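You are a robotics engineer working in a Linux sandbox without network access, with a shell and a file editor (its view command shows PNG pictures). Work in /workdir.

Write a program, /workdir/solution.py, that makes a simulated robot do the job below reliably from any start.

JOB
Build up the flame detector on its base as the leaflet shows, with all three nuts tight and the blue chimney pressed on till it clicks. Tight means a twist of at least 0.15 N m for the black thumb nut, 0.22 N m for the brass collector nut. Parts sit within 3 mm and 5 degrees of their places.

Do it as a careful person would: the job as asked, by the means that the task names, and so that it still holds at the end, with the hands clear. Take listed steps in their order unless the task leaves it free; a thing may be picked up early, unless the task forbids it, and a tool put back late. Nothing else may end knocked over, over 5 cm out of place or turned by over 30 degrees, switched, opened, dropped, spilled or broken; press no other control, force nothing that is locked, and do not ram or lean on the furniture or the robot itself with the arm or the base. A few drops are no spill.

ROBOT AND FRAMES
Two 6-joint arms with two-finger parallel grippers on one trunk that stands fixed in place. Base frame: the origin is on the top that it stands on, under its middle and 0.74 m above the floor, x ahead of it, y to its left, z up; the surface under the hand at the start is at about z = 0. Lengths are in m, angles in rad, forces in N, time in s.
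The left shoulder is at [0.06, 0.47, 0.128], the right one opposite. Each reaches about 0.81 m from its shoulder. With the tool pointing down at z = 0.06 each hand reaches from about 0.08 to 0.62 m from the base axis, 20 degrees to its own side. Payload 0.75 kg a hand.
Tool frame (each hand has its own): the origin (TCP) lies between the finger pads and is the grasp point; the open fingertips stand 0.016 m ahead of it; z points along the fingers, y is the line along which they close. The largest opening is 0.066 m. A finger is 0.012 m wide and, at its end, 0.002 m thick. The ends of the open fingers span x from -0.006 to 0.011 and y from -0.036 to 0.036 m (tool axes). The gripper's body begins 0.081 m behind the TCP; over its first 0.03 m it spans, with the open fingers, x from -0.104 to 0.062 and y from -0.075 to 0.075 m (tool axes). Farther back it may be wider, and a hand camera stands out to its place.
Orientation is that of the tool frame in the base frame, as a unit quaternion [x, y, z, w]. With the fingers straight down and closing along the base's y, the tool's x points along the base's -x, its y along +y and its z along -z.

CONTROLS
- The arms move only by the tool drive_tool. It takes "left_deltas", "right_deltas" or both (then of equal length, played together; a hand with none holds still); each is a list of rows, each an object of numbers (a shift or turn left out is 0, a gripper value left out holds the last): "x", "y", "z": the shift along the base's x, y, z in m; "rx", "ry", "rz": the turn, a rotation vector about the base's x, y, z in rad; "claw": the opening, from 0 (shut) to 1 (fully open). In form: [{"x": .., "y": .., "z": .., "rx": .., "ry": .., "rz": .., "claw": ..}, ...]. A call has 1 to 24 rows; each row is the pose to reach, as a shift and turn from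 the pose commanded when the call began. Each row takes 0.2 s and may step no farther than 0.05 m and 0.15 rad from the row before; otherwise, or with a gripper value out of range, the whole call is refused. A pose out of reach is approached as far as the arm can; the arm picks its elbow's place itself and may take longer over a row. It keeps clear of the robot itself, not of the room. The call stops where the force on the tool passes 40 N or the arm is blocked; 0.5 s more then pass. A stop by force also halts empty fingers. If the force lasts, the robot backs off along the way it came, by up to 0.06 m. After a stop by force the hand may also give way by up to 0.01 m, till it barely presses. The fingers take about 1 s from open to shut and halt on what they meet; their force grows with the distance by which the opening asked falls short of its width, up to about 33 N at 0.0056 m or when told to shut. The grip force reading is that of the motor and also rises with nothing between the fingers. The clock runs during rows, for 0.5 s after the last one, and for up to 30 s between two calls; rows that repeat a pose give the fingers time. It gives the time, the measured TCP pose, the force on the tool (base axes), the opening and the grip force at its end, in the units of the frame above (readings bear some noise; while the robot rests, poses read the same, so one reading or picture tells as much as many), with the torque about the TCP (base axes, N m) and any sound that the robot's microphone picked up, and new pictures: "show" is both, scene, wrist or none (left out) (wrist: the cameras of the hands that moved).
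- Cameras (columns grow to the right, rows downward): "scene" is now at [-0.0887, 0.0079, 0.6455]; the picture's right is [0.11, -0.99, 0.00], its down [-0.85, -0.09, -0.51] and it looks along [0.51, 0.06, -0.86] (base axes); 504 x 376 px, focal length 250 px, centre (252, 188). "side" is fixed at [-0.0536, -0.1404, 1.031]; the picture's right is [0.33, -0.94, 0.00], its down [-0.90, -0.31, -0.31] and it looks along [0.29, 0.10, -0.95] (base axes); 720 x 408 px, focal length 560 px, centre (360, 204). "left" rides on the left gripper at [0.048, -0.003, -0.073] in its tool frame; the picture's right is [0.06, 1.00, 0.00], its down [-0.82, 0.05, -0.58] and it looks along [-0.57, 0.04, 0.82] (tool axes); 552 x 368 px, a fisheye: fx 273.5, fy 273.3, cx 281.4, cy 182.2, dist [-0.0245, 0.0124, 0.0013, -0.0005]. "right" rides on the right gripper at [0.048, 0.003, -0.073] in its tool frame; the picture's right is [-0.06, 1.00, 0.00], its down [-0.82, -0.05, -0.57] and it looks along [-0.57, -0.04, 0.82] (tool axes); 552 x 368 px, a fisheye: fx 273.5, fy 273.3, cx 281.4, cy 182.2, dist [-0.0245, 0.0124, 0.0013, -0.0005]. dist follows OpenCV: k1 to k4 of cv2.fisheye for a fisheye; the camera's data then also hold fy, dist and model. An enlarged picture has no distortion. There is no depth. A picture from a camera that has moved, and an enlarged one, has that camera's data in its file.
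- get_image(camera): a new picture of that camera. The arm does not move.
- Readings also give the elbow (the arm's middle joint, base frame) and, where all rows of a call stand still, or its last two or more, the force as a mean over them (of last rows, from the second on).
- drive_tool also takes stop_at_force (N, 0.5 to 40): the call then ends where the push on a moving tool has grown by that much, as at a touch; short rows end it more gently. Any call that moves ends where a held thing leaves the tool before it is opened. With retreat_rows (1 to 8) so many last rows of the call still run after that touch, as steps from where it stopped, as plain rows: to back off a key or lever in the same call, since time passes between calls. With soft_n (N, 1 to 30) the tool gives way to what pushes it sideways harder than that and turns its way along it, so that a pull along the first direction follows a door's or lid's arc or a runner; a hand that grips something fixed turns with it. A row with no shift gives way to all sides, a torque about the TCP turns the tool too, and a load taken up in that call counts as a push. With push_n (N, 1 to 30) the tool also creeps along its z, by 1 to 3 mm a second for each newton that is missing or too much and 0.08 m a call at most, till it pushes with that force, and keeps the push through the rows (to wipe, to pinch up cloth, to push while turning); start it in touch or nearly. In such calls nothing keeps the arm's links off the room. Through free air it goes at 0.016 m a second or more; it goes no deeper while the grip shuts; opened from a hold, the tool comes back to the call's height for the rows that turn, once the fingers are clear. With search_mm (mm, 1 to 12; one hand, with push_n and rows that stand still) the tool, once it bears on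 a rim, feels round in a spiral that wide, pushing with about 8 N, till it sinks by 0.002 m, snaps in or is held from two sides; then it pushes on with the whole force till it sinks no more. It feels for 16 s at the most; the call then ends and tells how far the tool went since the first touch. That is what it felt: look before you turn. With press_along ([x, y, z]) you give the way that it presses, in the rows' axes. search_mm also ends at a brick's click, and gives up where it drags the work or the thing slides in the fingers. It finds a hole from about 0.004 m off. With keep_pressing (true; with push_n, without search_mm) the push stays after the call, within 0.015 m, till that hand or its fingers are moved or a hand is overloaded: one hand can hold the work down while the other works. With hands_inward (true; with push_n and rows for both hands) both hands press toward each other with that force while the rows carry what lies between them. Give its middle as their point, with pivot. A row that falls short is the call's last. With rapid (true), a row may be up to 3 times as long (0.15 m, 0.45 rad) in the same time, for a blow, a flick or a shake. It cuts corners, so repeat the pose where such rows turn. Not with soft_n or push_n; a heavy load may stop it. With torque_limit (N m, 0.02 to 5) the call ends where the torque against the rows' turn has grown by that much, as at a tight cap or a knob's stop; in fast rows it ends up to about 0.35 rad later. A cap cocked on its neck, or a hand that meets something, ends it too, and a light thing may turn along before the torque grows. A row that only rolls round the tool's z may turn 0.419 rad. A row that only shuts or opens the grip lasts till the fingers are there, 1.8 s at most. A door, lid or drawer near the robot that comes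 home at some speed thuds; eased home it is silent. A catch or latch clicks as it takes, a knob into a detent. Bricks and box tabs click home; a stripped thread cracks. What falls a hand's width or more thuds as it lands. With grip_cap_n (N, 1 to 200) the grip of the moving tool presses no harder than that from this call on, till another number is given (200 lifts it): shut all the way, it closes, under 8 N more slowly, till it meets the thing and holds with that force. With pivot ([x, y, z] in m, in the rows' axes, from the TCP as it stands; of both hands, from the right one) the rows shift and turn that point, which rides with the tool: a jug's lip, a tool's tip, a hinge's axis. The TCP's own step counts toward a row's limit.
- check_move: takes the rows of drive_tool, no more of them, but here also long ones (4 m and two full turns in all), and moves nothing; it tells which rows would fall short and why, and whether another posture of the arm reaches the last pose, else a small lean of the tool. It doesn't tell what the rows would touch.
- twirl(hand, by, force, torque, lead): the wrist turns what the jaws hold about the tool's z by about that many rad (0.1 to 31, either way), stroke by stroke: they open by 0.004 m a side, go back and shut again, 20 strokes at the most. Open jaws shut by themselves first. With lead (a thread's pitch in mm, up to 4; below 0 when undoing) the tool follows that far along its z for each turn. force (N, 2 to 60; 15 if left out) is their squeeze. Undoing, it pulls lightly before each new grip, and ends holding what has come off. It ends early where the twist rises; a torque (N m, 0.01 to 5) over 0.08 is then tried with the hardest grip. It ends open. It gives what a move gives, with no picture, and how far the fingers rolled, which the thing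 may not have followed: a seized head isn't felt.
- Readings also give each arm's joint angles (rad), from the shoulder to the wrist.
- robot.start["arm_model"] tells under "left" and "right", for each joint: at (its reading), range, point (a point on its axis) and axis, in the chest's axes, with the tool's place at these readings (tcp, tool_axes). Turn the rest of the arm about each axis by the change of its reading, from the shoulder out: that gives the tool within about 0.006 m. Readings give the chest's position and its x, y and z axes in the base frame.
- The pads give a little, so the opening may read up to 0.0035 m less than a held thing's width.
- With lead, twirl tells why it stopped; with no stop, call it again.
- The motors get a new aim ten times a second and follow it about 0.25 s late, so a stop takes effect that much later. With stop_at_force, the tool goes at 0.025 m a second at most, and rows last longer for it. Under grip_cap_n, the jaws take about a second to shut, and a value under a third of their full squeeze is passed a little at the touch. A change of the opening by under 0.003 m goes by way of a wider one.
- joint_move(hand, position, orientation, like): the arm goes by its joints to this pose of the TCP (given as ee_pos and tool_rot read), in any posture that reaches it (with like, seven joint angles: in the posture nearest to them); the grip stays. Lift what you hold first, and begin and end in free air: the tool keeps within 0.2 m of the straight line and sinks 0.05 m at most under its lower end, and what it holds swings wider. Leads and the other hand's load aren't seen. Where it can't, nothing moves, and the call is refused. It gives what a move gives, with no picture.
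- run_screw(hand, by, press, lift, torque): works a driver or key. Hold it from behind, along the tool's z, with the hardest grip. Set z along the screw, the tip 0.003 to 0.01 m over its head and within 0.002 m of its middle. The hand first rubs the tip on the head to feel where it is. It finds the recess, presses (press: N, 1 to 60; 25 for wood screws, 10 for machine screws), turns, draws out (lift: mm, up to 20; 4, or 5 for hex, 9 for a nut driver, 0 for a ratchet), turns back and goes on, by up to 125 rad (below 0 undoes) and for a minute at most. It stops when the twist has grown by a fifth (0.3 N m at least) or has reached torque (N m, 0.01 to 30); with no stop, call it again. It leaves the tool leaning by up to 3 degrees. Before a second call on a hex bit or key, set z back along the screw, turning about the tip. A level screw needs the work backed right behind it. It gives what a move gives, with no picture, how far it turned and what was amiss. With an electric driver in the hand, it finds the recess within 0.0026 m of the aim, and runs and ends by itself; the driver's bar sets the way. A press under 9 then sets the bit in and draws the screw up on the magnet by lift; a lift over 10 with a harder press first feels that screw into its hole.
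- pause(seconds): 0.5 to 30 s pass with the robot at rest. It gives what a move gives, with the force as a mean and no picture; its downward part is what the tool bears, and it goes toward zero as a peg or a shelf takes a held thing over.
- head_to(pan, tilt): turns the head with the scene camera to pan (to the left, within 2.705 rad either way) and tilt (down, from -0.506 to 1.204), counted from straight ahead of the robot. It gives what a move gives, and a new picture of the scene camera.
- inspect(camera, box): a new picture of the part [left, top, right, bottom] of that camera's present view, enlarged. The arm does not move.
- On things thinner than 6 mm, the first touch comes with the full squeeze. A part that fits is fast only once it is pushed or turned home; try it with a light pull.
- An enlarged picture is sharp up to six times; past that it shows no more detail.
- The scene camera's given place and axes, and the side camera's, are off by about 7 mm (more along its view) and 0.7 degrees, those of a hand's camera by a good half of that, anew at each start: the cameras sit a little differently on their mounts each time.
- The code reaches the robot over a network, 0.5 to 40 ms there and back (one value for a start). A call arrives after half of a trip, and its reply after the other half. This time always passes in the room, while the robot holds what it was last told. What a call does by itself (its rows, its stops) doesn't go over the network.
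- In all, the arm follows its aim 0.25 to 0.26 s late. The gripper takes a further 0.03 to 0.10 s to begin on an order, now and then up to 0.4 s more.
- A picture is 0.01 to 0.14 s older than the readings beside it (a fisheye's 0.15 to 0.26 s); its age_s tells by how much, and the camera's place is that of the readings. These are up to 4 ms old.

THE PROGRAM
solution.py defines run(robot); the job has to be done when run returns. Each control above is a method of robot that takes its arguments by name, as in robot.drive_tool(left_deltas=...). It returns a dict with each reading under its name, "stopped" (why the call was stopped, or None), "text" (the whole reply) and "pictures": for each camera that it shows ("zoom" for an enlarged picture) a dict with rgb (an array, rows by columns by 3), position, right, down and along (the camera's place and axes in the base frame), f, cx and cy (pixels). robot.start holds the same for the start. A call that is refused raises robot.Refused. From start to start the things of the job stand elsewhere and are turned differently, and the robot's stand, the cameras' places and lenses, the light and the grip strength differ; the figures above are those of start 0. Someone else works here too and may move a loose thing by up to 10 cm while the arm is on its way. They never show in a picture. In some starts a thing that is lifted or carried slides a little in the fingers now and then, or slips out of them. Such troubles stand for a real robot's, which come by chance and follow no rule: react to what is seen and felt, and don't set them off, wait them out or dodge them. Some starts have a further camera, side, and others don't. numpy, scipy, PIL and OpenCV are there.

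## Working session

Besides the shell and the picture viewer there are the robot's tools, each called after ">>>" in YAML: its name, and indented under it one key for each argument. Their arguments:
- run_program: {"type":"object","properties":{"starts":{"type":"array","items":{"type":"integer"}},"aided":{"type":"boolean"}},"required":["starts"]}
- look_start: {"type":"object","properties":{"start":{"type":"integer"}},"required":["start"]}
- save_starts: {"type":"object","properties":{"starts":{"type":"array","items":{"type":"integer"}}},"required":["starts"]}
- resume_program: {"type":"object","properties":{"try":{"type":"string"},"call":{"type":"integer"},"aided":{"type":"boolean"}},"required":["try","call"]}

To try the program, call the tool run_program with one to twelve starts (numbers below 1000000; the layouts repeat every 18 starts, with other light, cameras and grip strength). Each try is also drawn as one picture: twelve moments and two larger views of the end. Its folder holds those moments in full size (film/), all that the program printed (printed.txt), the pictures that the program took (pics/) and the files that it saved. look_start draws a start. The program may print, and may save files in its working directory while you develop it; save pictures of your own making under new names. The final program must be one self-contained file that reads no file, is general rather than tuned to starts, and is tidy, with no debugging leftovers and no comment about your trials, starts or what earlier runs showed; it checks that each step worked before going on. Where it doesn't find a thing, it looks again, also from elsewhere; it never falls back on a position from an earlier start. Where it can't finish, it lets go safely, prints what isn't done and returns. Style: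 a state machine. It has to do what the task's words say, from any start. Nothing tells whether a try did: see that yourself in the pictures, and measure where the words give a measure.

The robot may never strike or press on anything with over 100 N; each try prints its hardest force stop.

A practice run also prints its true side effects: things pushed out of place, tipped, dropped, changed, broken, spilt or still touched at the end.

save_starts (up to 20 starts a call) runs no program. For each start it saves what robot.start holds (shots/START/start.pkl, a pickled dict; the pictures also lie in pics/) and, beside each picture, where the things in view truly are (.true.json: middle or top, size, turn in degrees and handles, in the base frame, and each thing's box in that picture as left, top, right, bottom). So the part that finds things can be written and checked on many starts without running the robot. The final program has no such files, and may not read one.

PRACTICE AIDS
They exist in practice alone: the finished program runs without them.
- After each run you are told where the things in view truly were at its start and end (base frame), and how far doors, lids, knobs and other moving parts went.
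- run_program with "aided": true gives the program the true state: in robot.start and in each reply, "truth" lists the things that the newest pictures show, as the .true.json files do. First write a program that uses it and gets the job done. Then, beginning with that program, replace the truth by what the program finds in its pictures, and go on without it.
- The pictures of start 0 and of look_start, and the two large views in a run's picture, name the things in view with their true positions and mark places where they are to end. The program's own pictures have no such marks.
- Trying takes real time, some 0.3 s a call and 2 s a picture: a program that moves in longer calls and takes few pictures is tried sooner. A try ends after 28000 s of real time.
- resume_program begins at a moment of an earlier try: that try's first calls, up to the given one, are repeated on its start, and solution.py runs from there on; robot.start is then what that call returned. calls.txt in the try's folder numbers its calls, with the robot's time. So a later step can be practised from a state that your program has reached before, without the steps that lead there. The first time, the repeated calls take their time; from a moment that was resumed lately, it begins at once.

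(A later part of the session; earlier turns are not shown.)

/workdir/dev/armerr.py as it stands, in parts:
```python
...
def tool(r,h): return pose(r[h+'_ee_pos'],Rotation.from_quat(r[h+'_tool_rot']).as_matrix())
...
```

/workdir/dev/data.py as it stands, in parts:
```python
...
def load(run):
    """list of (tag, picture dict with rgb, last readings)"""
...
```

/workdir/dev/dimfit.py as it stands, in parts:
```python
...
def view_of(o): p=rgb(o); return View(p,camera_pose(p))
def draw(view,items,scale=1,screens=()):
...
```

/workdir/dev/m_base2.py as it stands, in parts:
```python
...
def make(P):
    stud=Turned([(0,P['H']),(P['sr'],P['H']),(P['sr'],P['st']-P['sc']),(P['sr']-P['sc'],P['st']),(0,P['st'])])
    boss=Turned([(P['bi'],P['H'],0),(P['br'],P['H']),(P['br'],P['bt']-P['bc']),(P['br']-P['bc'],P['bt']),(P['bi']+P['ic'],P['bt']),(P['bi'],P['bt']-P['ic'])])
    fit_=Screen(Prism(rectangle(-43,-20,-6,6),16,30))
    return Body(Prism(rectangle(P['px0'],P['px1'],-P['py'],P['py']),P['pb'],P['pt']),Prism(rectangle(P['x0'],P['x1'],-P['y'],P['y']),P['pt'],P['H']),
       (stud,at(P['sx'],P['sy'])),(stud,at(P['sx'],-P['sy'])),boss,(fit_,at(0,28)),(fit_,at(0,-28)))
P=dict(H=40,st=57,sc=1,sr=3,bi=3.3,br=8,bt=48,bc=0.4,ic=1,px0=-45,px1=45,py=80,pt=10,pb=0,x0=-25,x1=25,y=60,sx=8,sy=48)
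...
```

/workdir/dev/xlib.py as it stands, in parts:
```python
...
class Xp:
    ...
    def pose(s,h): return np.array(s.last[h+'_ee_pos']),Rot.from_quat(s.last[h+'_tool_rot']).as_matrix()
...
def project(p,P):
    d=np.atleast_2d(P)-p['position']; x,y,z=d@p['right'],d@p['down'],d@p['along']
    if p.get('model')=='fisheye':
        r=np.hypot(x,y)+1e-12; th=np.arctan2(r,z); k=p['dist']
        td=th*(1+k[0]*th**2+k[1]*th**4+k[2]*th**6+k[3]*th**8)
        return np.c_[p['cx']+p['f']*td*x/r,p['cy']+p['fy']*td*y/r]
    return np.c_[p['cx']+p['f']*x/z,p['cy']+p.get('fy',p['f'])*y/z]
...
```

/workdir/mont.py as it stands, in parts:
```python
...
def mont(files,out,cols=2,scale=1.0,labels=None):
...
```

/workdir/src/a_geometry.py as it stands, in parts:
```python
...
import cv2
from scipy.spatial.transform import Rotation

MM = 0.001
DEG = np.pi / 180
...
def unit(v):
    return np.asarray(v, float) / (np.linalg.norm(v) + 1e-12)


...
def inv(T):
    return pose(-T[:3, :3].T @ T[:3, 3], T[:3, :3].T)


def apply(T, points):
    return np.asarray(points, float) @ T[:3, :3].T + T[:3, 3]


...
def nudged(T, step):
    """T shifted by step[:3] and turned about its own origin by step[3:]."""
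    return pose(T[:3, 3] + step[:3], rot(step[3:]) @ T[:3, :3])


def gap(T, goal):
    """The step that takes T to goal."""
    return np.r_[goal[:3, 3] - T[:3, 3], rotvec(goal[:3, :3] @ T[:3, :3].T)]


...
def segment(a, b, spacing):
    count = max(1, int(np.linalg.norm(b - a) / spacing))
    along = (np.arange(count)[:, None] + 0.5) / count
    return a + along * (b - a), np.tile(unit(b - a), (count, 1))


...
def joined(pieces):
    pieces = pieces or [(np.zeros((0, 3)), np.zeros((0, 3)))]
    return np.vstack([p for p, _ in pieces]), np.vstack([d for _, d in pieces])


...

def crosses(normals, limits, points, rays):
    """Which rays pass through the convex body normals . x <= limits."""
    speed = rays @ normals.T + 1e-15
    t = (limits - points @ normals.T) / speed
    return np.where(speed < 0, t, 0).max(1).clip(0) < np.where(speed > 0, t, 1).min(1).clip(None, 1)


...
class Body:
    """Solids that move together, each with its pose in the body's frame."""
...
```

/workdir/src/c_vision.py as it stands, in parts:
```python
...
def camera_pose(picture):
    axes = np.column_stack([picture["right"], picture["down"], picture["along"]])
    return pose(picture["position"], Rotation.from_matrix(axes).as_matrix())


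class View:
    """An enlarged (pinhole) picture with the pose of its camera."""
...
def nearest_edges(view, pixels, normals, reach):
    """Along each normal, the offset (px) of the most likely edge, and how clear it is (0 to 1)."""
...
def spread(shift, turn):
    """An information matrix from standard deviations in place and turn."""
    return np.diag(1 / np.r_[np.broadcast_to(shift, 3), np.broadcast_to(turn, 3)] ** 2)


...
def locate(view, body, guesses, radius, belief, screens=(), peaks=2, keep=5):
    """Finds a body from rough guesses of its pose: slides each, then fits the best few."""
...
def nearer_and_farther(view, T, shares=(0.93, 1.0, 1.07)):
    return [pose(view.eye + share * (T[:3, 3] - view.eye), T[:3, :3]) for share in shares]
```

```bash
cd /workdir/dev; cat > again.py <<'E'
from armerr import *
from m_base2 import make,P
P['st']=56
body=make(P)
for s in (0,1,3,5,9,11):
    L=load(f'006_start{s}'); log=pickle.load(open(f'/workdir/runs/006_start{s}/log.pkl','rb')); start=log[0][2]
    c=[t for t in start['truth'] if t['name']=='detector base'][0]['centre']; T0=pose([c[0],c[1],0]); Tp=None
    print('start',s)
    first=None
    for o in L:
        if o['tag'] not in('again','down','wait'): continue
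        v=view_of(o); h=o['cam']; Tr=tool(o['r'],h)
        if Tp is None:
            G=[nudged(T,np.r_[0,0,0,0,0,a]) for T in nearer_and_farther(v,T0) for a in(-0.05,0,0.05)]
            f=locate(v,body,G,0.03,spread(0.02,0.1))
        else: f=fit([v],body,Tp,spread(0.02,0.1),reaches=(16,10,6,4,3,2,2))
        Tp=f.T; Tt=T0@inv(f.T)@Tr
        kw=log[o['i']-1][1]; rows=kw.get(h+'_deltas'); d=np.array([rows[-1][k] for k in 'xyz']) if rows else np.zeros(3)
        if first is None: first=(Tr,Tt); cmd=np.zeros(3)
        else: cmd=cmd+d
        a=gap(first[0],Tr); b=gap(first[1],Tt)
        print(f" {o['tag']:6s}{f.support:.2f} cmd",np.round(cmd*1e3,1),'read-cmd',np.round((a[:3]-cmd)*1e3,1),'true-cmd',np.round((b[:3]-cmd)*1e3,1),'true-read',np.round((b-a)[:3]*1e3,1),'rot',np.round(b[3:]/DEG,1))
E
python3 again.py > /tmp/again.txt; head -66 /tmp/again.txt
```

```text
start 0
 again 0.82 cmd [0. 0. 0.] read-cmd [0. 0. 0.] true-cmd [0. 0. 0.] true-read [0. 0. 0.] rot [0. 0. 0.]
 again 0.82 cmd [0. 0. 0.] read-cmd [ 0.5  0.5 -0.4] true-cmd [ 0.7  0.5 -0.6] true-read [ 0.2  0.  -0.2] rot [-0.1 -0.1  0.1]
 again 0.82 cmd [0. 0. 0.] read-cmd [-0.9  0.8 -0.1] true-cmd [-0.8  0.9 -0.2] true-read [ 0.1  0.1 -0.1] rot [-0.3 -0.1  0.1]
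 again 0.81 cmd [ 1.3  0.9 -1.5] read-cmd [-0.3  1.2 -0.9] true-cmd [-0.1  1.2 -0.9] true-read [ 0.2  0.1 -0. ] rot [ 0.1 -0.1  0.1]
 again 0.83 cmd [ 2.4 -0.4 -0.8] read-cmd [ 0.1  0.6 -0.7] true-cmd [ 0.3  0.5 -0.4] true-read [ 0.2 -0.1  0.3] rot [-0.1 -0.1  0.1]
 again 0.83 cmd [ 1.4  0.6 -0.7] read-cmd [ 0.5  0.1 -0.7] true-cmd [ 0.7 -0.1 -0.9] true-read [ 0.2 -0.1 -0.2] rot [-0.1 -0.1 -0.1]
 again 0.81 cmd [ 0.8  0.4 -2.1] read-cmd [-0.4  0.6 -1. ] true-cmd [-0.1  0.7 -1.1] true-read [ 0.3  0.  -0.1] rot [-0.  -0.1 -0.1]
 again 0.82 cmd [-0.3  0.9 -1.7] read-cmd [ 0.2  0.2 -1.3] true-cmd [ 0.4  0.3 -1.3] true-read [0.2 0.1 0.1] rot [-0.3 -0.3  0.1]
 again 0.81 cmd [ 0.   0.6 -0.2] read-cmd [ 0.2  1.  -1.5] true-cmd [ 0.1  1.2 -1.6] true-read [-0.   0.2 -0. ] rot [-0.  -0.   0.1]
 again 0.83 cmd [1.5 1.1 0.3] read-cmd [ 0.1  1.3 -0.8] true-cmd [ 0.3  1.5 -0.7] true-read [0.1 0.3 0.1] rot [-0.  -0.   0.1]
 again 0.82 cmd [ 2.   0.8 -0.8] read-cmd [-1.   1.1 -0.2] true-cmd [-1.   1.  -0.2] true-read [ 0.1 -0.1  0. ] rot [-0.1 -0.1  0.1]
 again 0.83 cmd [ 2.7  0.9 -1.4] read-cmd [0.4 1.  0.1] true-cmd [ 0.6  1.3 -0.1] true-read [ 0.3  0.2 -0.2] rot [-0.   0.1 -0. ]
 down  0.83 cmd [ 2.7  0.9 -5.4] read-cmd [0.3 0.8 0.4] true-cmd [0.5 0.9 0.2] true-read [ 0.2  0.1 -0.1] rot [-0.   0.1 -0. ]
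 down  0.81 cmd [ 2.7  0.9 -9.4] read-cmd [-0.1  0.8  0.3] true-cmd [0.2 0.8 0.1] true-read [ 0.3 -0.  -0.2] rot [-0.1  0.1 -0. ]
 down  0.80 cmd [  2.7   0.9 -13.4] read-cmd [-0.   0.5  0.2] true-cmd [0.2 0.5 0.1] true-read [ 0.2 -0.  -0.1] rot [-0.   0.1 -0. ]
 down  0.78 cmd [  2.7   0.9 -17.4] read-cmd [-0.3  0.5  0.1] true-cmd [-0.2  0.4 -0.1] true-read [ 0.1 -0.1 -0.2] rot [ 0.   0.1 -0. ]
 down  0.76 cmd [  2.7   0.9 -21.4] read-cmd [0.1 0.1 0.5] true-cmd [0.5 0.1 0.5] true-read [0.4 0.  0. ] rot [-0.   0.2 -0. ]
 down  0.74 cmd [  2.7   0.9 -25.4] read-cmd [-0.3  0.6 -0.3] true-cmd [-0.2  0.4 -0.7] true-read [ 0.1 -0.2 -0.3] rot [-0.   0.1 -0. ]
 wait  0.74 cmd [  2.7   0.9 -25.4] read-cmd [-0.4  0.8 -0.7] true-cmd [-0.3  0.6 -1.1] true-read [ 0.1 -0.2 -0.4] rot [ 0.1  0.1 -0. ]
 wait  0.73 cmd [  2.7   0.9 -25.4] read-cmd [-0.6  1.  -1.1] true-cmd [-0.3  1.  -1.4] true-read [ 0.3 -0.  -0.3] rot [ 0.   0.1 -0. ]
 wait  0.73 cmd [  2.7   0.9 -25.4] read-cmd [-0.7  1.1 -1.4] true-cmd [-0.5  1.  -1.9] true-read [ 0.2 -0.1 -0.4] rot [ 0.1  0.3 -0. ]
start 1
 again 0.79 cmd [0. 0. 0.] read-cmd [0. 0. 0.] true-cmd [0. 0. 0.] true-read [0. 0. 0.] rot [0. 0. 0.]
 again 0.78 cmd [0. 0. 0.] read-cmd [-0.7 -0.8 -1.5] true-cmd [-1.  -0.7 -1.4] true-read [-0.3  0.1  0.1] rot [0.1 0.1 0.1]
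 again 0.78 cmd [0. 0. 0.] read-cmd [-0.6 -0.2 -0.5] true-cmd [-0.7 -0.2 -0.3] true-read [-0.1 -0.   0.2] rot [-0.   0.1  0.4]
 again 0.78 cmd [ 1.3  1.  -1.5] read-cmd [-0.1 -0.7 -1.5] true-cmd [-0.2 -0.7 -1.5] true-read [-0.1 -0.1  0.1] rot [-0.2  0.1  0.2]
 again 0.77 cmd [ 2.4 -0.5 -0.8] read-cmd [-0.8 -0.4 -2.1] true-cmd [-1.  -0.7 -2.1] true-read [-0.2 -0.2  0. ] rot [-0.3  0.1  0.2]
 again 0.77 cmd [ 1.4  0.6 -0.7] read-cmd [-0.5 -0.4 -1.1] true-cmd [-0.5 -0.3 -0.9] true-read [-0.   0.2  0.2] rot [-0.1  0.1  0.4]
 again 0.77 cmd [ 0.8  0.4 -2.1] read-cmd [ 0.3 -0.8 -1.2] true-cmd [ 0.2 -1.  -1.2] true-read [-0.1 -0.1  0.1] rot [-0.  -0.   0.4]
 again 0.79 cmd [-0.3  1.  -1.6] read-cmd [-0.2 -0.3 -0.6] true-cmd [-0.4 -0.3 -0.5] true-read [-0.3 -0.1  0.1] rot [-0.  -0.   0.2]
 again 0.78 cmd [ 0.   0.6 -0.2] read-cmd [ 0.1 -0.4 -1.6] true-cmd [-0.1 -0.6 -1.5] true-read [-0.2 -0.3  0.1] rot [-0.   0.   0.2]
 again 0.77 cmd [1.5 1.1 0.3] read-cmd [ 0.1 -0.1 -0.6] true-cmd [ 0.  -0.1 -0.4] true-read [-0.1  0.   0.2] rot [-0.  -0.   0.2]
 again 0.74 cmd [ 2.   0.8 -0.8] read-cmd [ 0.1 -0.5 -1.3] true-cmd [-0.1 -0.5 -0.9] true-read [-0.2 -0.1  0.4] rot [-0.3  0.1  0.2]
 again 0.72 cmd [ 2.7  0.9 -1.4] read-cmd [ 0.1 -0.2 -1.5] true-cmd [ 0.1 -0.2 -1.5] true-read [-0. -0.  0.] rot [-0.2  0.3  0.3]
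 down  0.74 cmd [ 2.7  0.9 -5.4] read-cmd [-0.6 -0.6 -1.3] true-cmd [-0.5 -0.6 -1.4] true-read [ 0.1 -0.1 -0. ] rot [-0.2  0.3  0.4]
 down  0.73 cmd [ 2.7  0.9 -9.4] read-cmd [-0.6 -0.4 -1.5] true-cmd [-0.7 -0.3 -1.4] true-read [-0.1  0.   0.1] rot [-0.2  0.3  0.4]
 down  0.73 cmd [  2.7   0.9 -13.4] read-cmd [-0.3  0.3 -0.7] true-cmd [-0.3  0.  -0.8] true-read [-0.  -0.3 -0. ] rot [-0.1  0.3  0.4]
 down  0.69 cmd [  2.7   0.9 -17.4] read-cmd [-0.5 -0.3 -1.3] true-cmd [-0.6 -0.5 -1.2] true-read [-0.  -0.2  0.1] rot [-0.2  0.3  0.4]
 down  0.73 cmd [  2.7   0.9 -21.4] read-cmd [-0.6 -0.1 -0.6] true-cmd [-0.6 -0.4 -0.5] true-read [ 0.  -0.4  0.2] rot [-0.1  0.3  0.4]
 down  0.69 cmd [  2.7   0.9 -25.4] read-cmd [-0.6 -0.4 -0.7] true-cmd [-0.5 -0.6 -0.8] true-read [ 0.1 -0.2 -0. ] rot [-0.   0.4  0.5]
 wait  0.70 cmd [  2.7   0.9 -25.4] read-cmd [-0.9 -0.5 -1.6] true-cmd [-0.8 -0.9 -1.9] true-read [ 0.1 -0.4 -0.2] rot [-0.1  0.4  0.5]
 wait  0.73 cmd [  2.7   0.9 -25.4] read-cmd [-1.  -0.6 -1.9] true-cmd [-1.1 -0.8 -2.1] true-read [-0.1 -0.3 -0.2] rot [-0.1  0.3  0.5]
 wait  0.72 cmd [  2.7   0.9 -25.4] read-cmd [-1.1 -0.6 -2.2] true-cmd [-0.9 -0.7 -2.6] true-read [ 0.2 -0.2 -0.3] rot [-0.1  0.5  0.5]
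start 3
 again 0.75 cmd [0. 0. 0.] read-cmd [0. 0. 0.] true-cmd [0. 0. 0.] true-read [0. 0. 0.] rot [0. 0. 0.]
 again 0.75 cmd [0. 0. 0.] read-cmd [-0.3 -0.1 -0.2] true-cmd [-0.  -0.2 -0.1] true-read [ 0.3 -0.1  0.1] rot [-0.1  0.1  0.1]
 again 0.74 cmd [0. 0. 0.] read-cmd [ 0.5 -0.7 -1.6] true-cmd [ 0.7 -0.5 -1.6] true-read [0.2 0.2 0. ] rot [-0.   0.2  0.2]
 again 0.74 cmd [ 1.3  1.  -1.5] read-cmd [-0.3  0.9  1.2] true-cmd [-0.1  0.8  1.6] true-read [ 0.2 -0.2  0.4] rot [ 0.  -0.1  0.1]
 again 0.79 cmd [ 2.4 -0.5 -0.8] read-cmd [ 0.3  0.6 -0. ] true-cmd [0.6 0.2 0. ] true-read [ 0.3 -0.4  0. ] rot [ 0.1 -0.  -0. ]
 again 0.76 cmd [ 1.4  0.6 -0.7] read-cmd [ 0.9 -0.3  0.3] true-cmd [ 1.2 -0.7  0.4] true-read [ 0.3 -0.4  0.1] rot [0.1 0.  0. ]
 again 0.75 cmd [ 0.8  0.4 -2.1] read-cmd [-1.1 -0.5 -1.2] true-cmd [-0.9 -0.7 -1.1] true-read [ 0.2 -0.2  0.1] rot [-0.1  0.   0.1]
 again 0.75 cmd [-0.3  1.  -1.6] read-cmd [-0.2 -1.1 -0.2] true-cmd [-0.  -1.  -0.1] true-read [0.2 0.  0. ] rot [0.1 0.1 0.1]
 again 0.75 cmd [ 0.   0.6 -0.2] read-cmd [-0.3 -0.7 -0.2] true-cmd [-0.1 -0.9 -0.2] true-read [ 0.2 -0.2  0. ] rot [0.  0.2 0.1]
 again 0.74 cmd [1.5 1.1 0.3] read-cmd [-0.9 -0.  -1. ] true-cmd [-0.6 -0.2 -0.9] true-read [ 0.2 -0.2  0.1] rot [0.  0.2 0.2]
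 again 0.76 cmd [ 2.   0.8 -0.8] read-cmd [-0.1  0.1 -0.1] true-cmd [ 0.2 -0.1 -0.2] true-read [ 0.4 -0.3 -0.1] rot [0.  0.2 0.1]
 again 0.81 cmd [ 2.7  0.9 -1.4] read-cmd [ 0.6 -0.5  0.7] true-cmd [ 0.9 -0.4  0.7] true-read [0.4 0.  0.1] rot [0.  0.2 0.1]
 down  0.79 cmd [ 2.7  0.9 -5.4] read-cmd [ 0.2 -1.  -0. ] true-cmd [ 0.3 -1.3  0.1] true-read [ 0.1 -0.3  0.1] rot [0.  0.2 0.1]
 down  0.78 cmd [ 2.7  0.9 -9.4] read-cmd [ 0.3 -0.5  1. ] true-cmd [ 0.7 -0.5  1. ] true-read [ 0.4 -0.1  0.1] rot [0.2 0.1 0.1]
 down  0.77 cmd [  2.7   0.9 -13.4] read-cmd [-0.  -0.2  1. ] true-cmd [ 0.2 -0.5  0.9] true-read [ 0.2 -0.3 -0.1] rot [0.  0.1 0. ]
 down  0.73 cmd [  2.7   0.9 -17.4] read-cmd [-0.3 -0.9 -0.1] true-cmd [ 0.1 -1.1 -0.1] true-read [ 0.4 -0.2  0. ] rot [ 0.   0.1 -0. ]
 down  0.71 cmd [  2.7   0.9 -21.4] read-cmd [-0.7 -0.9  0.9] true-cmd [-0.4 -1.1  0.8] true-read [ 0.3 -0.3 -0. ] rot [ 0.   0.1 -0. ]
 down  0.70 cmd [  2.7   0.9 -25.4] read-cmd [-0.8 -0.3  0.9] true-cmd [-0.1 -0.2  0.7] true-read [ 0.8  0.1 -0.2] rot [ 0.1  0.1 -0.1]
 wait  0.70 cmd [  2.7   0.9 -25.4] read-cmd [-0.9 -0.4  0.5] true-cmd [-0.2 -0.4  0.2] true-read [ 0.8 -0.  -0.2] rot [ 0.1  0.2 -0.1]
 wait  0.69 cmd [  2.7   0.9 -25.4] read-cmd [-0.9 -0.8  0.3] true-cmd [-0.4 -0.9  0.2] true-read [ 0.5 -0.1 -0. ] rot [-0.1  0.2 -0.1]
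 wait  0.69 cmd [  2.7   0.9 -25.4] read-cmd [-1.  -0.9 -0.1] true-cmd [-0.5 -1.  -0.2] true-read [ 0.5 -0.1 -0. ] rot [-0.1  0.2 -0.1]
```

```bash
cd /workdir; python3 - <<'E'
s=open('src/a_geometry.py').read()
s=s.replace('''def crosses(normals''','''class Hull:
    """The convex hull of corners (mm), with the edges between the given pairs of them."""

    def __init__(self, corners, pairs=()):
        self.corners, self.pairs = np.array(corners, float) * MM, pairs
        faces = ConvexHull(self.corners).equations
        self.normals, self.limits = faces[:, :3], -faces[:, 3]

    def edges(self, eye, spacing):
        return joined([segment(self.corners[a], self.corners[b], spacing) for a, b in self.pairs])

    def hides(self, points, eye):
        return crosses(self.normals, self.limits - 0.2 * MM, points, eye - points)


def crosses(normals''').replace("from scipy.spatial.transform","from scipy.spatial import ConvexHull\nfrom scipy.spatial.transform")
open('src/a_geometry.py','w').write(s)
E
cd dev; cat > m_finger.py <<'E'
from armerr import *
def fingers(P,w):
    out=[]
    for s in(-1,1):
        h=w/2*1e3+P['gap']; z=-10
        c=[(P['xp'],0,16),(-P['xm'],0,16),(P['xp'],P['t'],16),(-P['xm'],P['t'],16),(P['xb'],0,z),(-P['xa'],0,z),(P['xc'],P['yc'],z),(-P['xa'],P['yc'],z)]
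        out.append(Hull([(x,s*(h+y),z) for x,y,z in c],[(0,1),(0,2),(1,5),(2,6)]))
    return Body(*out)
P=dict(xp=6,xm=6,t=2,xa=7,xb=14,xc=12,yc=10,gap=0)
if __name__=='__main__':
    from scipy.optimize import least_squares
    S=[]
    for s in (0,1,3,5,9,11):
        L=[o for o in load(f'006_start{s}') if o['tag']=='fingers']
        for h in('left','right'):
            G=[]
            for o in L:
                if o['cam']!=h: continue
                p=rgb(o); C=inv(tool(o['r'],h))@camera_pose(p); v=View(p,C); w=o['r'][h+'_grip_width']
                G.append((v,w))
            S.append(G)
    G=S[0]; print(G[0][0].T)
    ims=[]
    for v,w in G[:3]:
        f=locate(v,fingers(P,w),nearer_and_farther(v,np.eye(4)),0.012,spread(0.005,0.007))
        print(f.support,gap(np.eye(4),f.T)*1e3); ims.append(draw(v,[(fingers(P,w),f.T)]))
    mont(ims,'/tmp/a.png',3,1)
E
python3 m_finger.py
```

```text
[[ 0.06 -0.82 -0.57  0.05]
 [ 1.    0.05  0.04 -0.  ]
 [-0.   -0.58  0.82 -0.07]
 [ 0.    0.    0.    1.  ]]
0.6583749076748254 [-2.33  3.54  4.75 -1.63 -9.26 -3.02]
0.7671891409235282 [ -0.72   3.13   0.57 -11.35 -19.91 -11.97]
0.5774230472706777 [  4.55   2.6  -10.97  -4.15 -33.45   2.17]
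```

View /tmp/a.png

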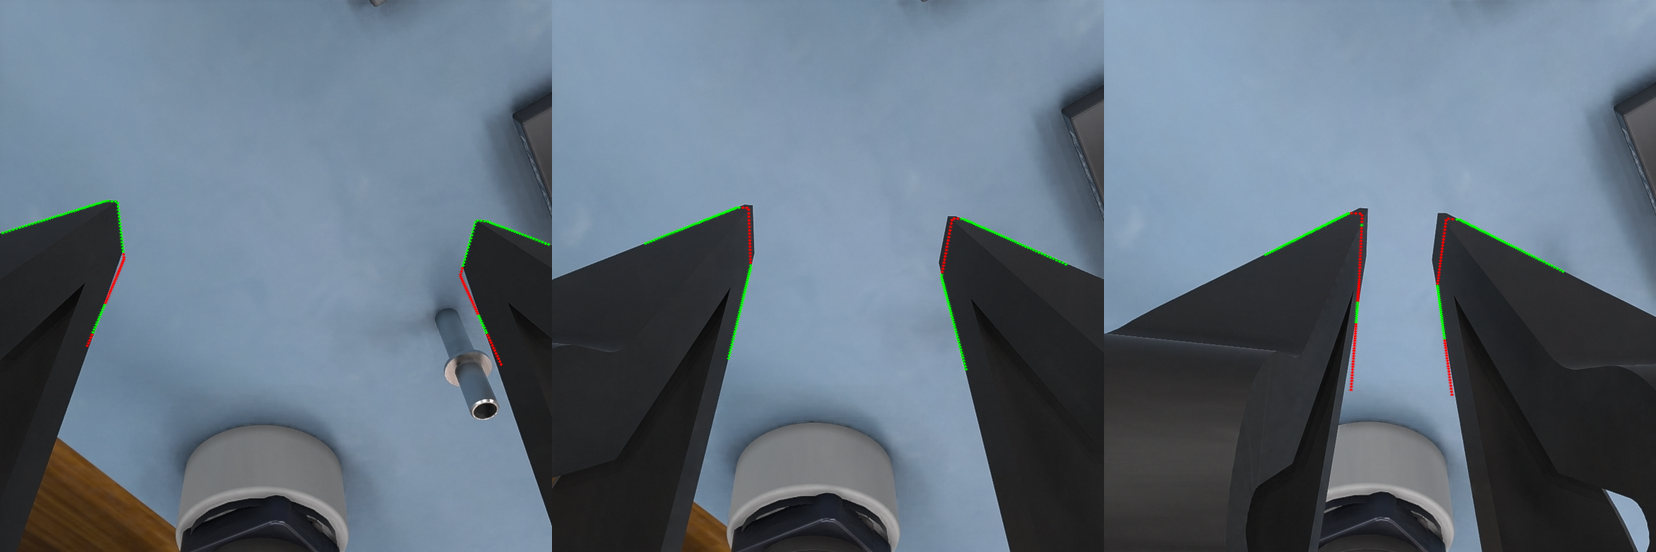

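```bash
cd /workdir/dev; cat > m_finger2.py <<'E'
from m_finger import *
from scipy.optimize import least_squares
S=[]
for s in (0,1,3,5,9,11):
    L=[o for o in load(f'006_start{s}') if o['tag']=='fingers']
    for h in('left','right'):
        G=[]
        for o in L:
            if o['cam']!=h: continue
            p=rgb(o); C=inv(tool(o['r'],h))@camera_pose(p); v=View(p,C); w=o['r'][h+'_grip_width']
            G.append((v,w))
        S.append(G[:3])
P=dict(xp=6,xm=6,t=1.6,xa=10,xb=14,xc=12,yc=10,gap=0)
def pts(P,w):
    b=fingers(P,w); out=[];dirs=[]
    for H,_ in b.members:
        for (a,c),n in zip(H.pairs,(10,3,20,20)):
            t=np.linspace(0.15,0.85,n)[:,None]; out.append(H.corners[a]+t*(H.corners[c]-H.corners[a])); dirs.append(np.tile(unit(H.corners[c]-H.corners[a]),(n,1)))
    return np.vstack(out),np.vstack(dirs)
Ts=[locate(G[0][0],fingers(P,G[0][1]),nearer_and_farther(G[0][0],np.eye(4)),0.012,spread(0.005,0.001)).T for G in S]
D=np.array([gap(np.eye(4),T) for T in Ts]); names=list(P)
for reach in(10,8,6,4,3,2,2):
    obs=[]
    for k,G in enumerate(S):
        T=nudged(np.eye(4),D[k])
        for v,w in G:
            p,d=pts(P,w); px=v.project(apply(T,p)); al=v.project(apply(T,p+1e-5*d))-px; n=np.c_[al[:,1],-al[:,0]]/np.linalg.norm(al,axis=1)[:,None]
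            off,cl=nearest_edges(v,px,n,reach); ins=((px>3)&(px<548)).all(1); obs.append((k,v,w,px+n*off[:,None],n,cl*ins))
    def res(x):
        Q=dict(zip(names,x[:len(names)])); E=x[len(names):].reshape(-1,6)*1e-3; r=[]
        cache={}
        for k,v,w,q,n,cl in obs:
            if w not in cache: cache[w]=pts(Q,w)[0]
            r.append(((v.project(apply(nudged(np.eye(4),E[k]),cache[w]))-q)*n).sum(1)*cl)
        r=np.concatenate(r); s=0.3*reach; r=r/np.sqrt(1+(r/s)**2)
        return np.r_[r,(E/[.004,.004,.004,.007,.007,.007]).ravel()*1.0,(Q['xp']-Q['xm'])*30]
    x=least_squares(res,np.r_[[P[n] for n in names],D.ravel()*1e3],max_nfev=5).x
    P=dict(zip(names,x[:len(names)])); D=x[len(names):].reshape(-1,6)*1e-3
    print({k:round(float(v),2) for k,v in P.items()},np.std(res(x)))
print(np.c_[D[:,:3]*1e3,D[:,3:]/DEG]); print(D.mean(0)*1e3)
ims=[draw(v,[(fingers(P,w),nudged(np.eye(4),D[k]))])[150:450] for k in(0,5) for v,w in S[k]]
mont(ims,'/tmp/a.png',3,1)
E
time python3 m_finger2.py
```

```text
{'xp': 5.02, 'xm': 5.02, 't': 1.37, 'xa': 8.98, 'xb': 376.93, 'xc': 11.51, 'yc': 9.68, 'gap': 0.71} 1.1287331347314697
{'xp': 5.11, 'xm': 5.11, 't': 1.29, 'xa': 8.87, 'xb': 3798.39, 'xc': 11.27, 'yc': 10.3, 'gap': 0.53} 0.9452911017013278
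{'xp': 5.07, 'xm': 5.07, 't': 1.33, 'xa': 9.05, 'xb': 60778.39, 'xc': 11.04, 'yc': 10.84, 'gap': 0.45} 0.8136346392121441
{'xp': 5.04, 'xm': 5.04, 't': 1.35, 'xa': 9.24, 'xb': -121556.83, 'xc': 10.81, 'yc': 11.38, 'gap': 0.36} 0.6032555680910255
{'xp': 5.02, 'xm': 5.02, 't': 1.39, 'xa': 9.34, 'xb': 0.01, 'xc': 10.67, 'yc': 11.71, 'gap': 0.28} 0.4623254183142088
{'xp': 5.02, 'xm': 5.02, 't': 1.41, 'xa': 9.4, 'xb': -360.51, 'xc': 10.59, 'yc': 11.94, 'gap': 0.23} 0.31805425472465637
{'xp': 5.01, 'xm': 5.01, 't': 1.43, 'xa': 9.45, 'xb': -3623.47, 'xc': 10.58, 'yc': 11.97, 'gap': 0.19} 0.31092731957491493
[[-1.63  3.53  5.26 -0.13 -0.1  -0.25]
 [ 4.1   0.52 -1.02  0.01 -0.37 -0.11]
 [ 4.86 -2.81 -3.44 -0.1   0.12 -0.02]
 [ 7.28  3.43 -2.27  0.06  0.23 -0.29]
 [ 2.3   2.27  4.64 -0.47  0.2   0.54]
 [ 1.61 -2.86 -0.38  0.11  0.02  0.23]
 [ 3.79 -3.82 -0.38  0.12 -0.08  0.19]
 [ 2.22  2.19  5.79  0.05 -0.07 -0.2 ]
 [ 3.45 -1.51 -7.2  -0.1   0.05  0.41]
 [ 6.38  1.27  0.42  0.14  0.13 -0.1 ]
 [ 6.28  0.17  5.33 -0.2   0.32  0.25]
 [ 5.25 -2.22 -0.17  0.43 -0.27 -0.32]]
[ 3.82  0.01  0.55 -0.12  0.26  0.45]
real	0m57.903s
user	0m42.312s
sys	0m1.500s
```

View /tmp/a.png

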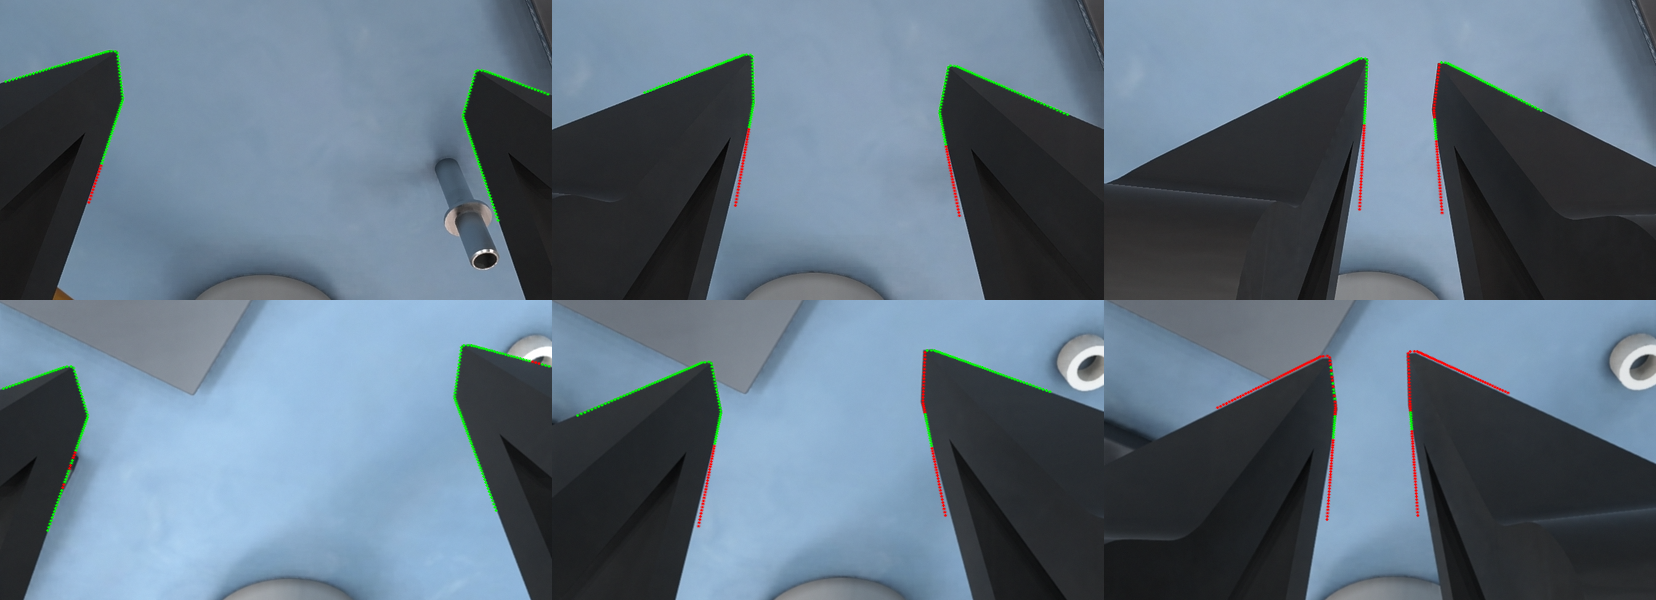

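```bash
cd /workdir/dev; sed -i "s/(P\['xb'\],0,z),(-P\['xa'\],0,z)/(P['xc'],P['ya'],z),(-P['xa'],P['ya'],z)/; s/c=\[(P\['xp'\],0,16),(-P\['xm'\],0,16),(P\['xp'\],P\['t'\],16),(-P\['xm'\],P\['t'\],16)/c=[(P['xp'],0,16),(-P['xm'],P['y1'],16),(P['xp'],P['t'],16),(-P['xm'],P['t'],16)/" m_finger.py; sed -i "s/^P=dict(xp=6,xm=6,t=1.6,xa=10,xb=14,xc=12,yc=10,gap=0)/P=dict(xp=5,xm=5,t=1.5,xa=9,ya=1,y1=0,xc=10.5,yc=12,gap=0)/; s/for reach in(10,8,6,4,3,2,2)/for reach in(10,8,6,4,4,3,3,2,2)/; s/max_nfev=5/max_nfev=4/; s/,(Q\['xp'\]-Q\['xm'\])\*30\]/,(Q['xp']-Q['xm'])*30]/" m_finger2.py; python3 m_finger2.py | tail -15; python3 armerr3.py | head -9
```

```text
{'xp': 5.03, 'xm': 5.03, 't': 1.55, 'xa': 14.16, 'ya': 2.47, 'y1': -0.05, 'xc': 10.06, 'yc': 13.55, 'gap': 0.05} 0.3160546054507524
{'xp': 5.03, 'xm': 5.03, 't': 1.56, 'xa': 14.14, 'ya': 2.47, 'y1': -0.04, 'xc': 10.08, 'yc': 13.49, 'gap': 0.05} 0.3157024086414506
[[-1.56  3.58  4.81  0.02  0.07 -0.35]
 [ 4.35  0.4  -1.67 -0.27 -0.3  -0.24]
 [ 5.04 -3.05 -3.95 -0.57  0.02 -0.35]
 [ 7.52  3.32 -2.93 -0.22  0.17 -0.41]
 [ 6.25  3.9  -2.6   0.02 -0.23 -0.84]
 [ 1.74 -3.1  -0.77 -0.32  0.11 -0.02]
 [ 4.02 -3.94 -0.97 -0.06 -0.08  0.01]
 [ 2.43  2.25  5.18  0.17 -0.01 -0.09]
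 [ 3.71 -1.3  -7.83  0.38  0.12  0.61]
 [ 6.58  1.42 -0.05  0.38  0.13  0.17]
 [ 6.2  -0.02  5.58 -0.15  0.26  0.02]
 [ 5.39 -2.46 -0.55 -0.04 -0.22 -0.67]]
[ 4.31  0.08 -0.48 -0.96  0.08 -3.15]
== offset
('004_start0', 'right') rms mm [2.5 1.2 2.9] deg [0.54 0.79 0.9 ]
   mount [-2.8 -2.4  3.9] [ 0.   0.3 -0. ] [-0.9  0.5 -0.8 -0.1  3.5 -2.1]
('004_start0', 'left') rms mm [2.5 3.4 4.1] deg [1.21 1.19 1.32]
   mount [ 4.  -3.   2.7] [-0.9 -0.5 -0. ] [ 1.  -1.   0.8  0.6 -1.6  0.3]
('004_start1', 'right') rms mm [1.8 1.8 2. ] deg [0.43 0.78 0.5 ]
   mount [-4.7 -1.8  5.5] [-0.1 -0.1 -0. ] [ 1.2  0.7 -0.2 -2.3 -0.9 -1.6]
('004_start1', 'left') rms mm [1.1 0.9 2.5] deg [0.4  0.71 0.53]
   mount [-2.   2.7  7.3] [-0.5 -0.1  0.1] [ 1.6  1.  -1.6 -3.8 -0.2 -5.8]
```

View /tmp/a.png

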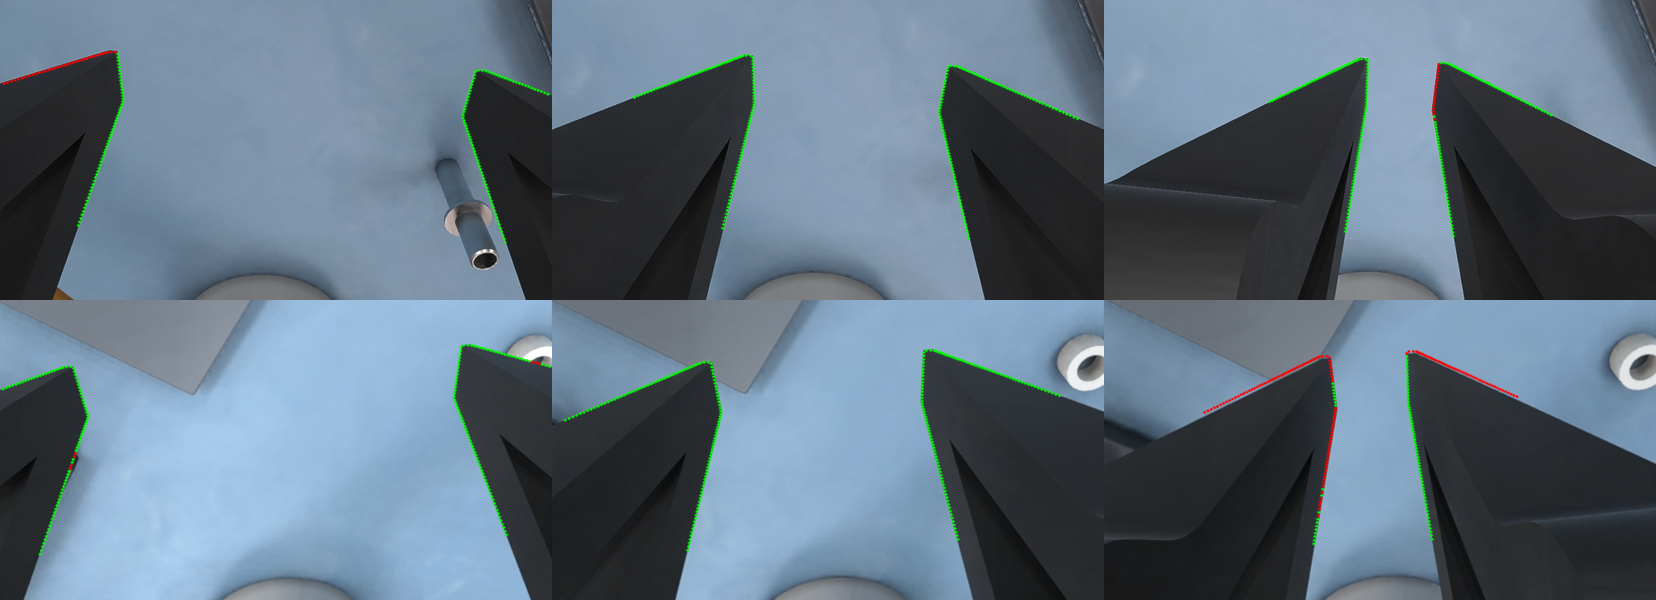

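```bash
cd /workdir/dev; python3 - <<'E'
s=open('m_finger2.py').read()
s=s.replace("L=[o for o in load(f'006_start{s}') if o['tag']=='fingers']","A=load(f'006_start{s}'); L=[o for o in A if o['tag']=='fingers']")
s=s.replace("C=inv(tool(o['r'],h))@camera_pose(p);","o0=[a for a in A if a['cam']==h][0]; C=inv(tool(o0['r'],h))@camera_pose(o0['p']);")
s=s.replace("ya=1,y1=0,xc=10.5,yc=12","ya=2,y1=0,xc=10.1,yc=13.4").replace("xa=9,","xa=13,").replace("for reach in(10,8,6,4,4,3,3,2,2)","for reach in(8,6,4,3,2,2)")
s+="\nprint([np.round(gap(S[h][0][0].T,G[0][0].T)*1e3,2) for h in(0,1) for G in S[h::2]]); np.set_printoptions(precision=5); print(S[0][0][0].T,S[1][0][0].T)"
open('m_finger2.py','w').write(s)
E
python3 m_finger2.py | tail -24
```

```text
{'xp': 4.99, 'xm': 4.99, 't': 1.56, 'xa': 14.34, 'ya': 2.55, 'y1': -0.05, 'xc': 10.07, 'yc': 13.3, 'gap': -0.05} 0.2922634308113105
{'xp': 5.0, 'xm': 4.99, 't': 1.58, 'xa': 14.22, 'ya': 2.51, 'y1': -0.05, 'xc': 10.07, 'yc': 13.29, 'gap': -0.04} 0.2631649440658455
{'xp': 5.0, 'xm': 4.99, 't': 1.59, 'xa': 14.16, 'ya': 2.48, 'y1': -0.05, 'xc': 10.08, 'yc': 13.28, 'gap': -0.04} 0.26306857222373625
[[-1.96  3.65  4.07  0.35 -0.01 -0.01]
 [ 4.98  2.57 -1.75  0.13 -0.39  0.08]
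 [ 5.57 -2.35 -4.12 -0.01  0.09  0.03]
 [ 9.06  1.69 -3.33  0.1   0.07 -0.28]
 [ 2.04  2.64  4.08 -0.31  0.13  0.49]
 [ 1.82 -1.16 -1.17 -0.4   0.15 -0.03]
 [ 4.82 -4.21 -0.82  0.33 -0.2   0.21]
 [ 0.91  1.53  4.52  0.27  0.07 -0.1 ]
 [ 3.68 -2.28 -8.6  -0.48  0.1  -0.06]
 [ 5.45  2.97 -0.58  0.24 -0.03  0.07]
 [ 7.28  0.58  5.39 -0.02  0.17  0.14]
 [ 5.15 -4.96 -0.6   0.42 -0.08 -0.35]]
[ 4.07  0.06 -0.24  0.91  0.12  0.28]
[array([0., 0., 0., 0., 0., 0.]), array([ 0.65,  0.14,  0.09,  1.68, -0.1 ,  1.28]), array([-0.1 ,  0.24,  0.3 ,  0.34,  0.33,  1.55]), array([ 0.39, -0.26,  0.38,  1.84,  0.22,  1.9 ]), array([ 0.16, -0.35,  0.1 ,  0.3 , -1.48,  1.84]), array([1.45, 0.13, 0.8 , 0.2 , 0.29, 0.92]), array([0., 0., 0., 0., 0., 0.]), array([ 1.71, -1.88,  0.22,  0.55, -1.4 , -0.27]), array([-0.09, -0.18,  0.08, -1.32, -1.68,  0.82]), array([-0.57, -1.9 , -0.18,  1.84,  0.58,  0.71]), array([-0.69, -0.84, -0.22, -1.44, -1.63, -0.63]), array([ 0.61, -2.68,  0.42, -0.02, -1.3 , -0.98])]
[[ 0.06122 -0.81692 -0.5735   0.04737]
 [ 0.99812  0.04951  0.03604 -0.0029 ]
 [-0.00105 -0.57463  0.81841 -0.07376]
 [ 0.       0.       0.       1.     ]] [[-0.06052 -0.81741 -0.57287  0.0474 ]
 [ 0.99817 -0.04944 -0.0349   0.0041 ]
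 [ 0.0002  -0.57393  0.8189  -0.07236]
 [ 0.       0.       0.       1.     ]]
```

```bash
cd /workdir/dev; cat > /tmp/c.py <<'E'
import sys; sys.path.insert(0,'/workdir/dev')
import os; os.chdir('/workdir/dev')
from armerr import *
for s in (0,1,3,5):
    A=load(f'006_start{s}')
    for h in('left','right'):
        C=[inv(tool(o['r'],h))@camera_pose(o['p']) for o in A if o['cam']==h]
        P=np.array([c[:3,3] for c in C])*1e3
        print(s,h,len(P),'first',P[0],'median',np.median(P[1:],0),'sd',P[1:].std(0))
        if s==1 and h=='right': print(P[:12].T); print([ (o['tag'],o['p'].get('age_s')) for o in A if o['cam']==h][:12])
log=pickle.load(open(f'/workdir/runs/006_start1/log.pkl','rb'))
print(log[6][2]['text']); print(log[7][2]['text']); print(log[7][2]['pictures'])
print(log[-4][2]['text'])
E
python3 /tmp/c.py; cat e3.py | head -40
```

```text
0 left 29 first [ 47.37  -2.9  -73.76] median [ 47.43  -2.67 -73.46] sd [0.29 0.14 0.17]
0 right 5 first [ 47.4    4.1  -72.36] median [ 47.01   2.04 -72.48] sd [0.02 0.06 0.08]
1 left 8 first [ 48.02  -2.75 -73.67] median [ 47.81  -3.14 -73.59] sd [0.26 0.22 0.17]
1 right 26 first [ 49.11   2.23 -72.14] median [ 48.81   2.2  -72.07] sd [0.44 0.69 0.13]
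[[ 49.11  47.65  47.78  47.61  47.56  48.83  48.58  48.87  48.67  48.57  48.97  48.72]
 [  2.23   3.85   3.78   4.32   4.11   2.1    2.14   2.29   2.15   2.21   2.05   2.3 ]
 [-72.14 -72.11 -72.02 -72.16 -72.02 -72.36 -71.96 -71.96 -72.07 -72.07 -71.87 -72.26]]
[(None, 0.176), ('fingers', 0.182), ('fingers', 0.178), ('fingers', 0.173), ('fingers', 0.169), ('again', 0.156), ('again', 0.162), ('again', 0.167), ('again', 0.162), ('again', 0.167), ('again', 0.172), ('again', 0.188)]
3 left 8 first [ 47.27  -2.65 -73.47] median [ 47.89  -2.77 -73.43] sd [0.38 0.19 0.17]
3 right 26 first [ 47.31   3.92 -72.28] median [ 47.26   3.69 -72.25] sd [0.19 0.67 0.2 ]
5 left 8 first [ 47.76  -3.15 -73.38] median [ 47.32  -2.86 -73.51] sd [0.16 0.18 0.13]
5 right 26 first [ 46.83   2.21 -72.54] median [ 47.03   2.03 -72.36] sd [0.64 0.29 0.12]
t: 13.3
left_ee_pos: [0.1469, 0.2052, 0.1478]
left_tool_rot: [0.891, 0.454, -0.002, -0.008]
left_contact_force: [-0.8, 2.5, -0.6]
left_mean force: [-0.86, 3.16, -1.06]
left_ft_torque: [0.02, 0.08, 0.01]
left_grip_width: 0.036
left_grip_force: 0.1
left_joint angles: [1.248, -0.213, 0.0, 2.075, 0.009, 1.295, -0.955]
left_elbow: [0.0567, 0.4746, 0.435]
right_ee_pos: [0.2512, -0.449, 0.2542]
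right_tool_rot: [0.001, 1.0, 0.004, 0.003]
right_contact_force: [1.0, -0.3, 1.4]
right_mean force: [2.0, 0.52, 1.02]
right_ft_torque: [0.0, -0.09, -0.01]
right_grip_width: 0.0661
right_grip_force: 0.1
right_joint angles: [0.101, -0.552, 0.0, 1.991, 0.009, 1.695, 0.103]
right_elbow: [-0.0469, -0.4764, 0.416]
left joints allow a turn about the tool's z of: [2.094, -4.014]
chest position: [-0.0001, -0.0001, 0.1283]
chest axes: [[1.0, 0.0, 0.0], [0.0, 1.0, 0.0], [0.0, 0.0, 1.0]]
head pan, tilt: [0.01, 1.105]
2.04 times; it has an f, cx and cy of its own
{'zoom': {'position': array([0.17, 0.24, 0.22]), 'right': array([ 0.84, -0.54, -0.02]), 'down': array([-0.43, -0.7 ,  0.57]), 'along': array([-0.32, -0.47, -0.82]), 'f': 559.3, 'cx': 279.6, 'cy': 305.7, 'age_s': 0.164}}
t: 141.9
left_ee_pos: [0.3341, 0.3059, 0.1466]
left_tool_rot: [0.245, 0.95, -0.048, 0.189]
left_contact_force: [-0.1, -0.1, -2.7]
left_ft_torque: [-0.04, -0.13, -0.02]
left_grip_width: 0.066
left_grip_force: 0.0
left_joint angles: [0.552, -0.326, 0.0, 2.238, -0.028, 0.84, 0.063]
left_elbow: [0.0284, 0.4908, 0.4318]
right_ee_pos: [0.2493, -0.4476, 0.2653]
right_tool_rot: [0.002, 1.0, 0.017, 0.001]
right_contact_force: [-0.1, 0.7, -1.4]
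right_ft_torque: [0.0, -0.09, 0.0]
right_grip_width: 0.0655
right_grip_force: 0.1
right_joint angles: [0.084, -0.55, 0.0, 1.953, 0.033, 1.735, 0.093]
right_elbow: [-0.0486, -0.4786, 0.4141]
left joints allow a turn about the tool's z of: [3.142, -2.967]
chest position: [-0.0001, -0.0001, 0.1283]
chest axes: [[1.0, 0.0, 0.0], [0.0, 1.0, 0.0], [0.0, 0.0, 1.0]]
head pan, tilt: [0.01, 1.105]
def run(robot):
    x=X(robot)
    try: main(x)
    finally: x.save()
def aim_box(p,pts,m=15):
    uv=project(p,pts); lo=uv.min(0)-m; hi=uv.max(0)+m
    lo=np.clip(lo,0,[500,330]); hi=np.clip(hi,lo+30,[552,368])
    return [lo[0],lo[1],hi[0],hi[1]]
def camfor(x,h):
    p0=x.robot.start['pictures'][h]; a=np.array(x.robot.start[h+'_ee_pos']); R0=Rot.from_quat(x.robot.start[h+'_tool_rot']).as_matrix()
    b,R=x.pose(h); D=R@R0.T
    return dict(p0,position=b+D@(p0['position']-a),right=D@p0['right'],down=D@p0['down'],along=D@p0['along'])
def main(x):
    x.go('left',[0.25,0.45,0.25],DOWN); x.go('right',[0.25,-0.45,0.25],DOWN)
    p=x.pic('scene')
    uv=project(p,[[a,b,z] for a in(-0.02,0.43) for b in(-0.48,0.52) for z in (0,0.05)])
    lo=np.maximum(uv.min(0),0);hi=np.minimum(uv.max(0),[504,376]); print(lo,hi)
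    nx=int(np.ceil((hi[0]-lo[0]-10)/116));ny=int(np.ceil((hi[1]-lo[1]-10)/84))
    for v in np.linspace(lo[1],hi[1]-94,ny):
        for u in np.linspace(lo[0],hi[0]-126,nx): x.zoom('scene',[u,v,u+126,v+94],'tile')
    T=[t for t in x.robot.start['truth'] if t['name'] in('flame jet','red gasket','detector housing','white insulator','collector tube','black thumb nut','brass collector nut','blue chimney')]
    for h,sg in(('left',1),('right',-1)):
        for t in sorted(T,key=lambda t:t['centre'][1]):
            c=np.array(t['centre'])
            if (c[1]>0.03)!=(h=='left'): continue
            s=max(t['size'])/2+0.004
            C=c+s*np.array([[a,b,0] for a in(-1,1) for b in(-1,1)]+[[0,0,1],[0,0,-1]])
            top=t['foot_top_z'][1]
            yaw=np.arctan2(c[1]-sg*0.47,c[0]-0.06)*0.5
            if c[0]<0.14: yaw=-sg*1.9
            x.go(h,[c[0],c[1],0.15],Rz(yaw)@DOWN,step=0.045)
            for k,(dy,tl) in enumerate(((0,0),(0,-0.45))):
                R=Rz(yaw+dy)@rv([0,tl,0])@DOWN
                P=c-R@np.array([-0.008,0,top-c[2]+0.045])
                x.go(h,P,R); x.zoom(h,aim_box(camfor(x,h),C),t['name'])
            x.go(h,[c[0],c[1],0.15],Rz(yaw)@DOWN)
        x.go(h,[0.25,sg*0.45,0.25],DOWN)
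    print('wall',time.time()-x.t0)
```

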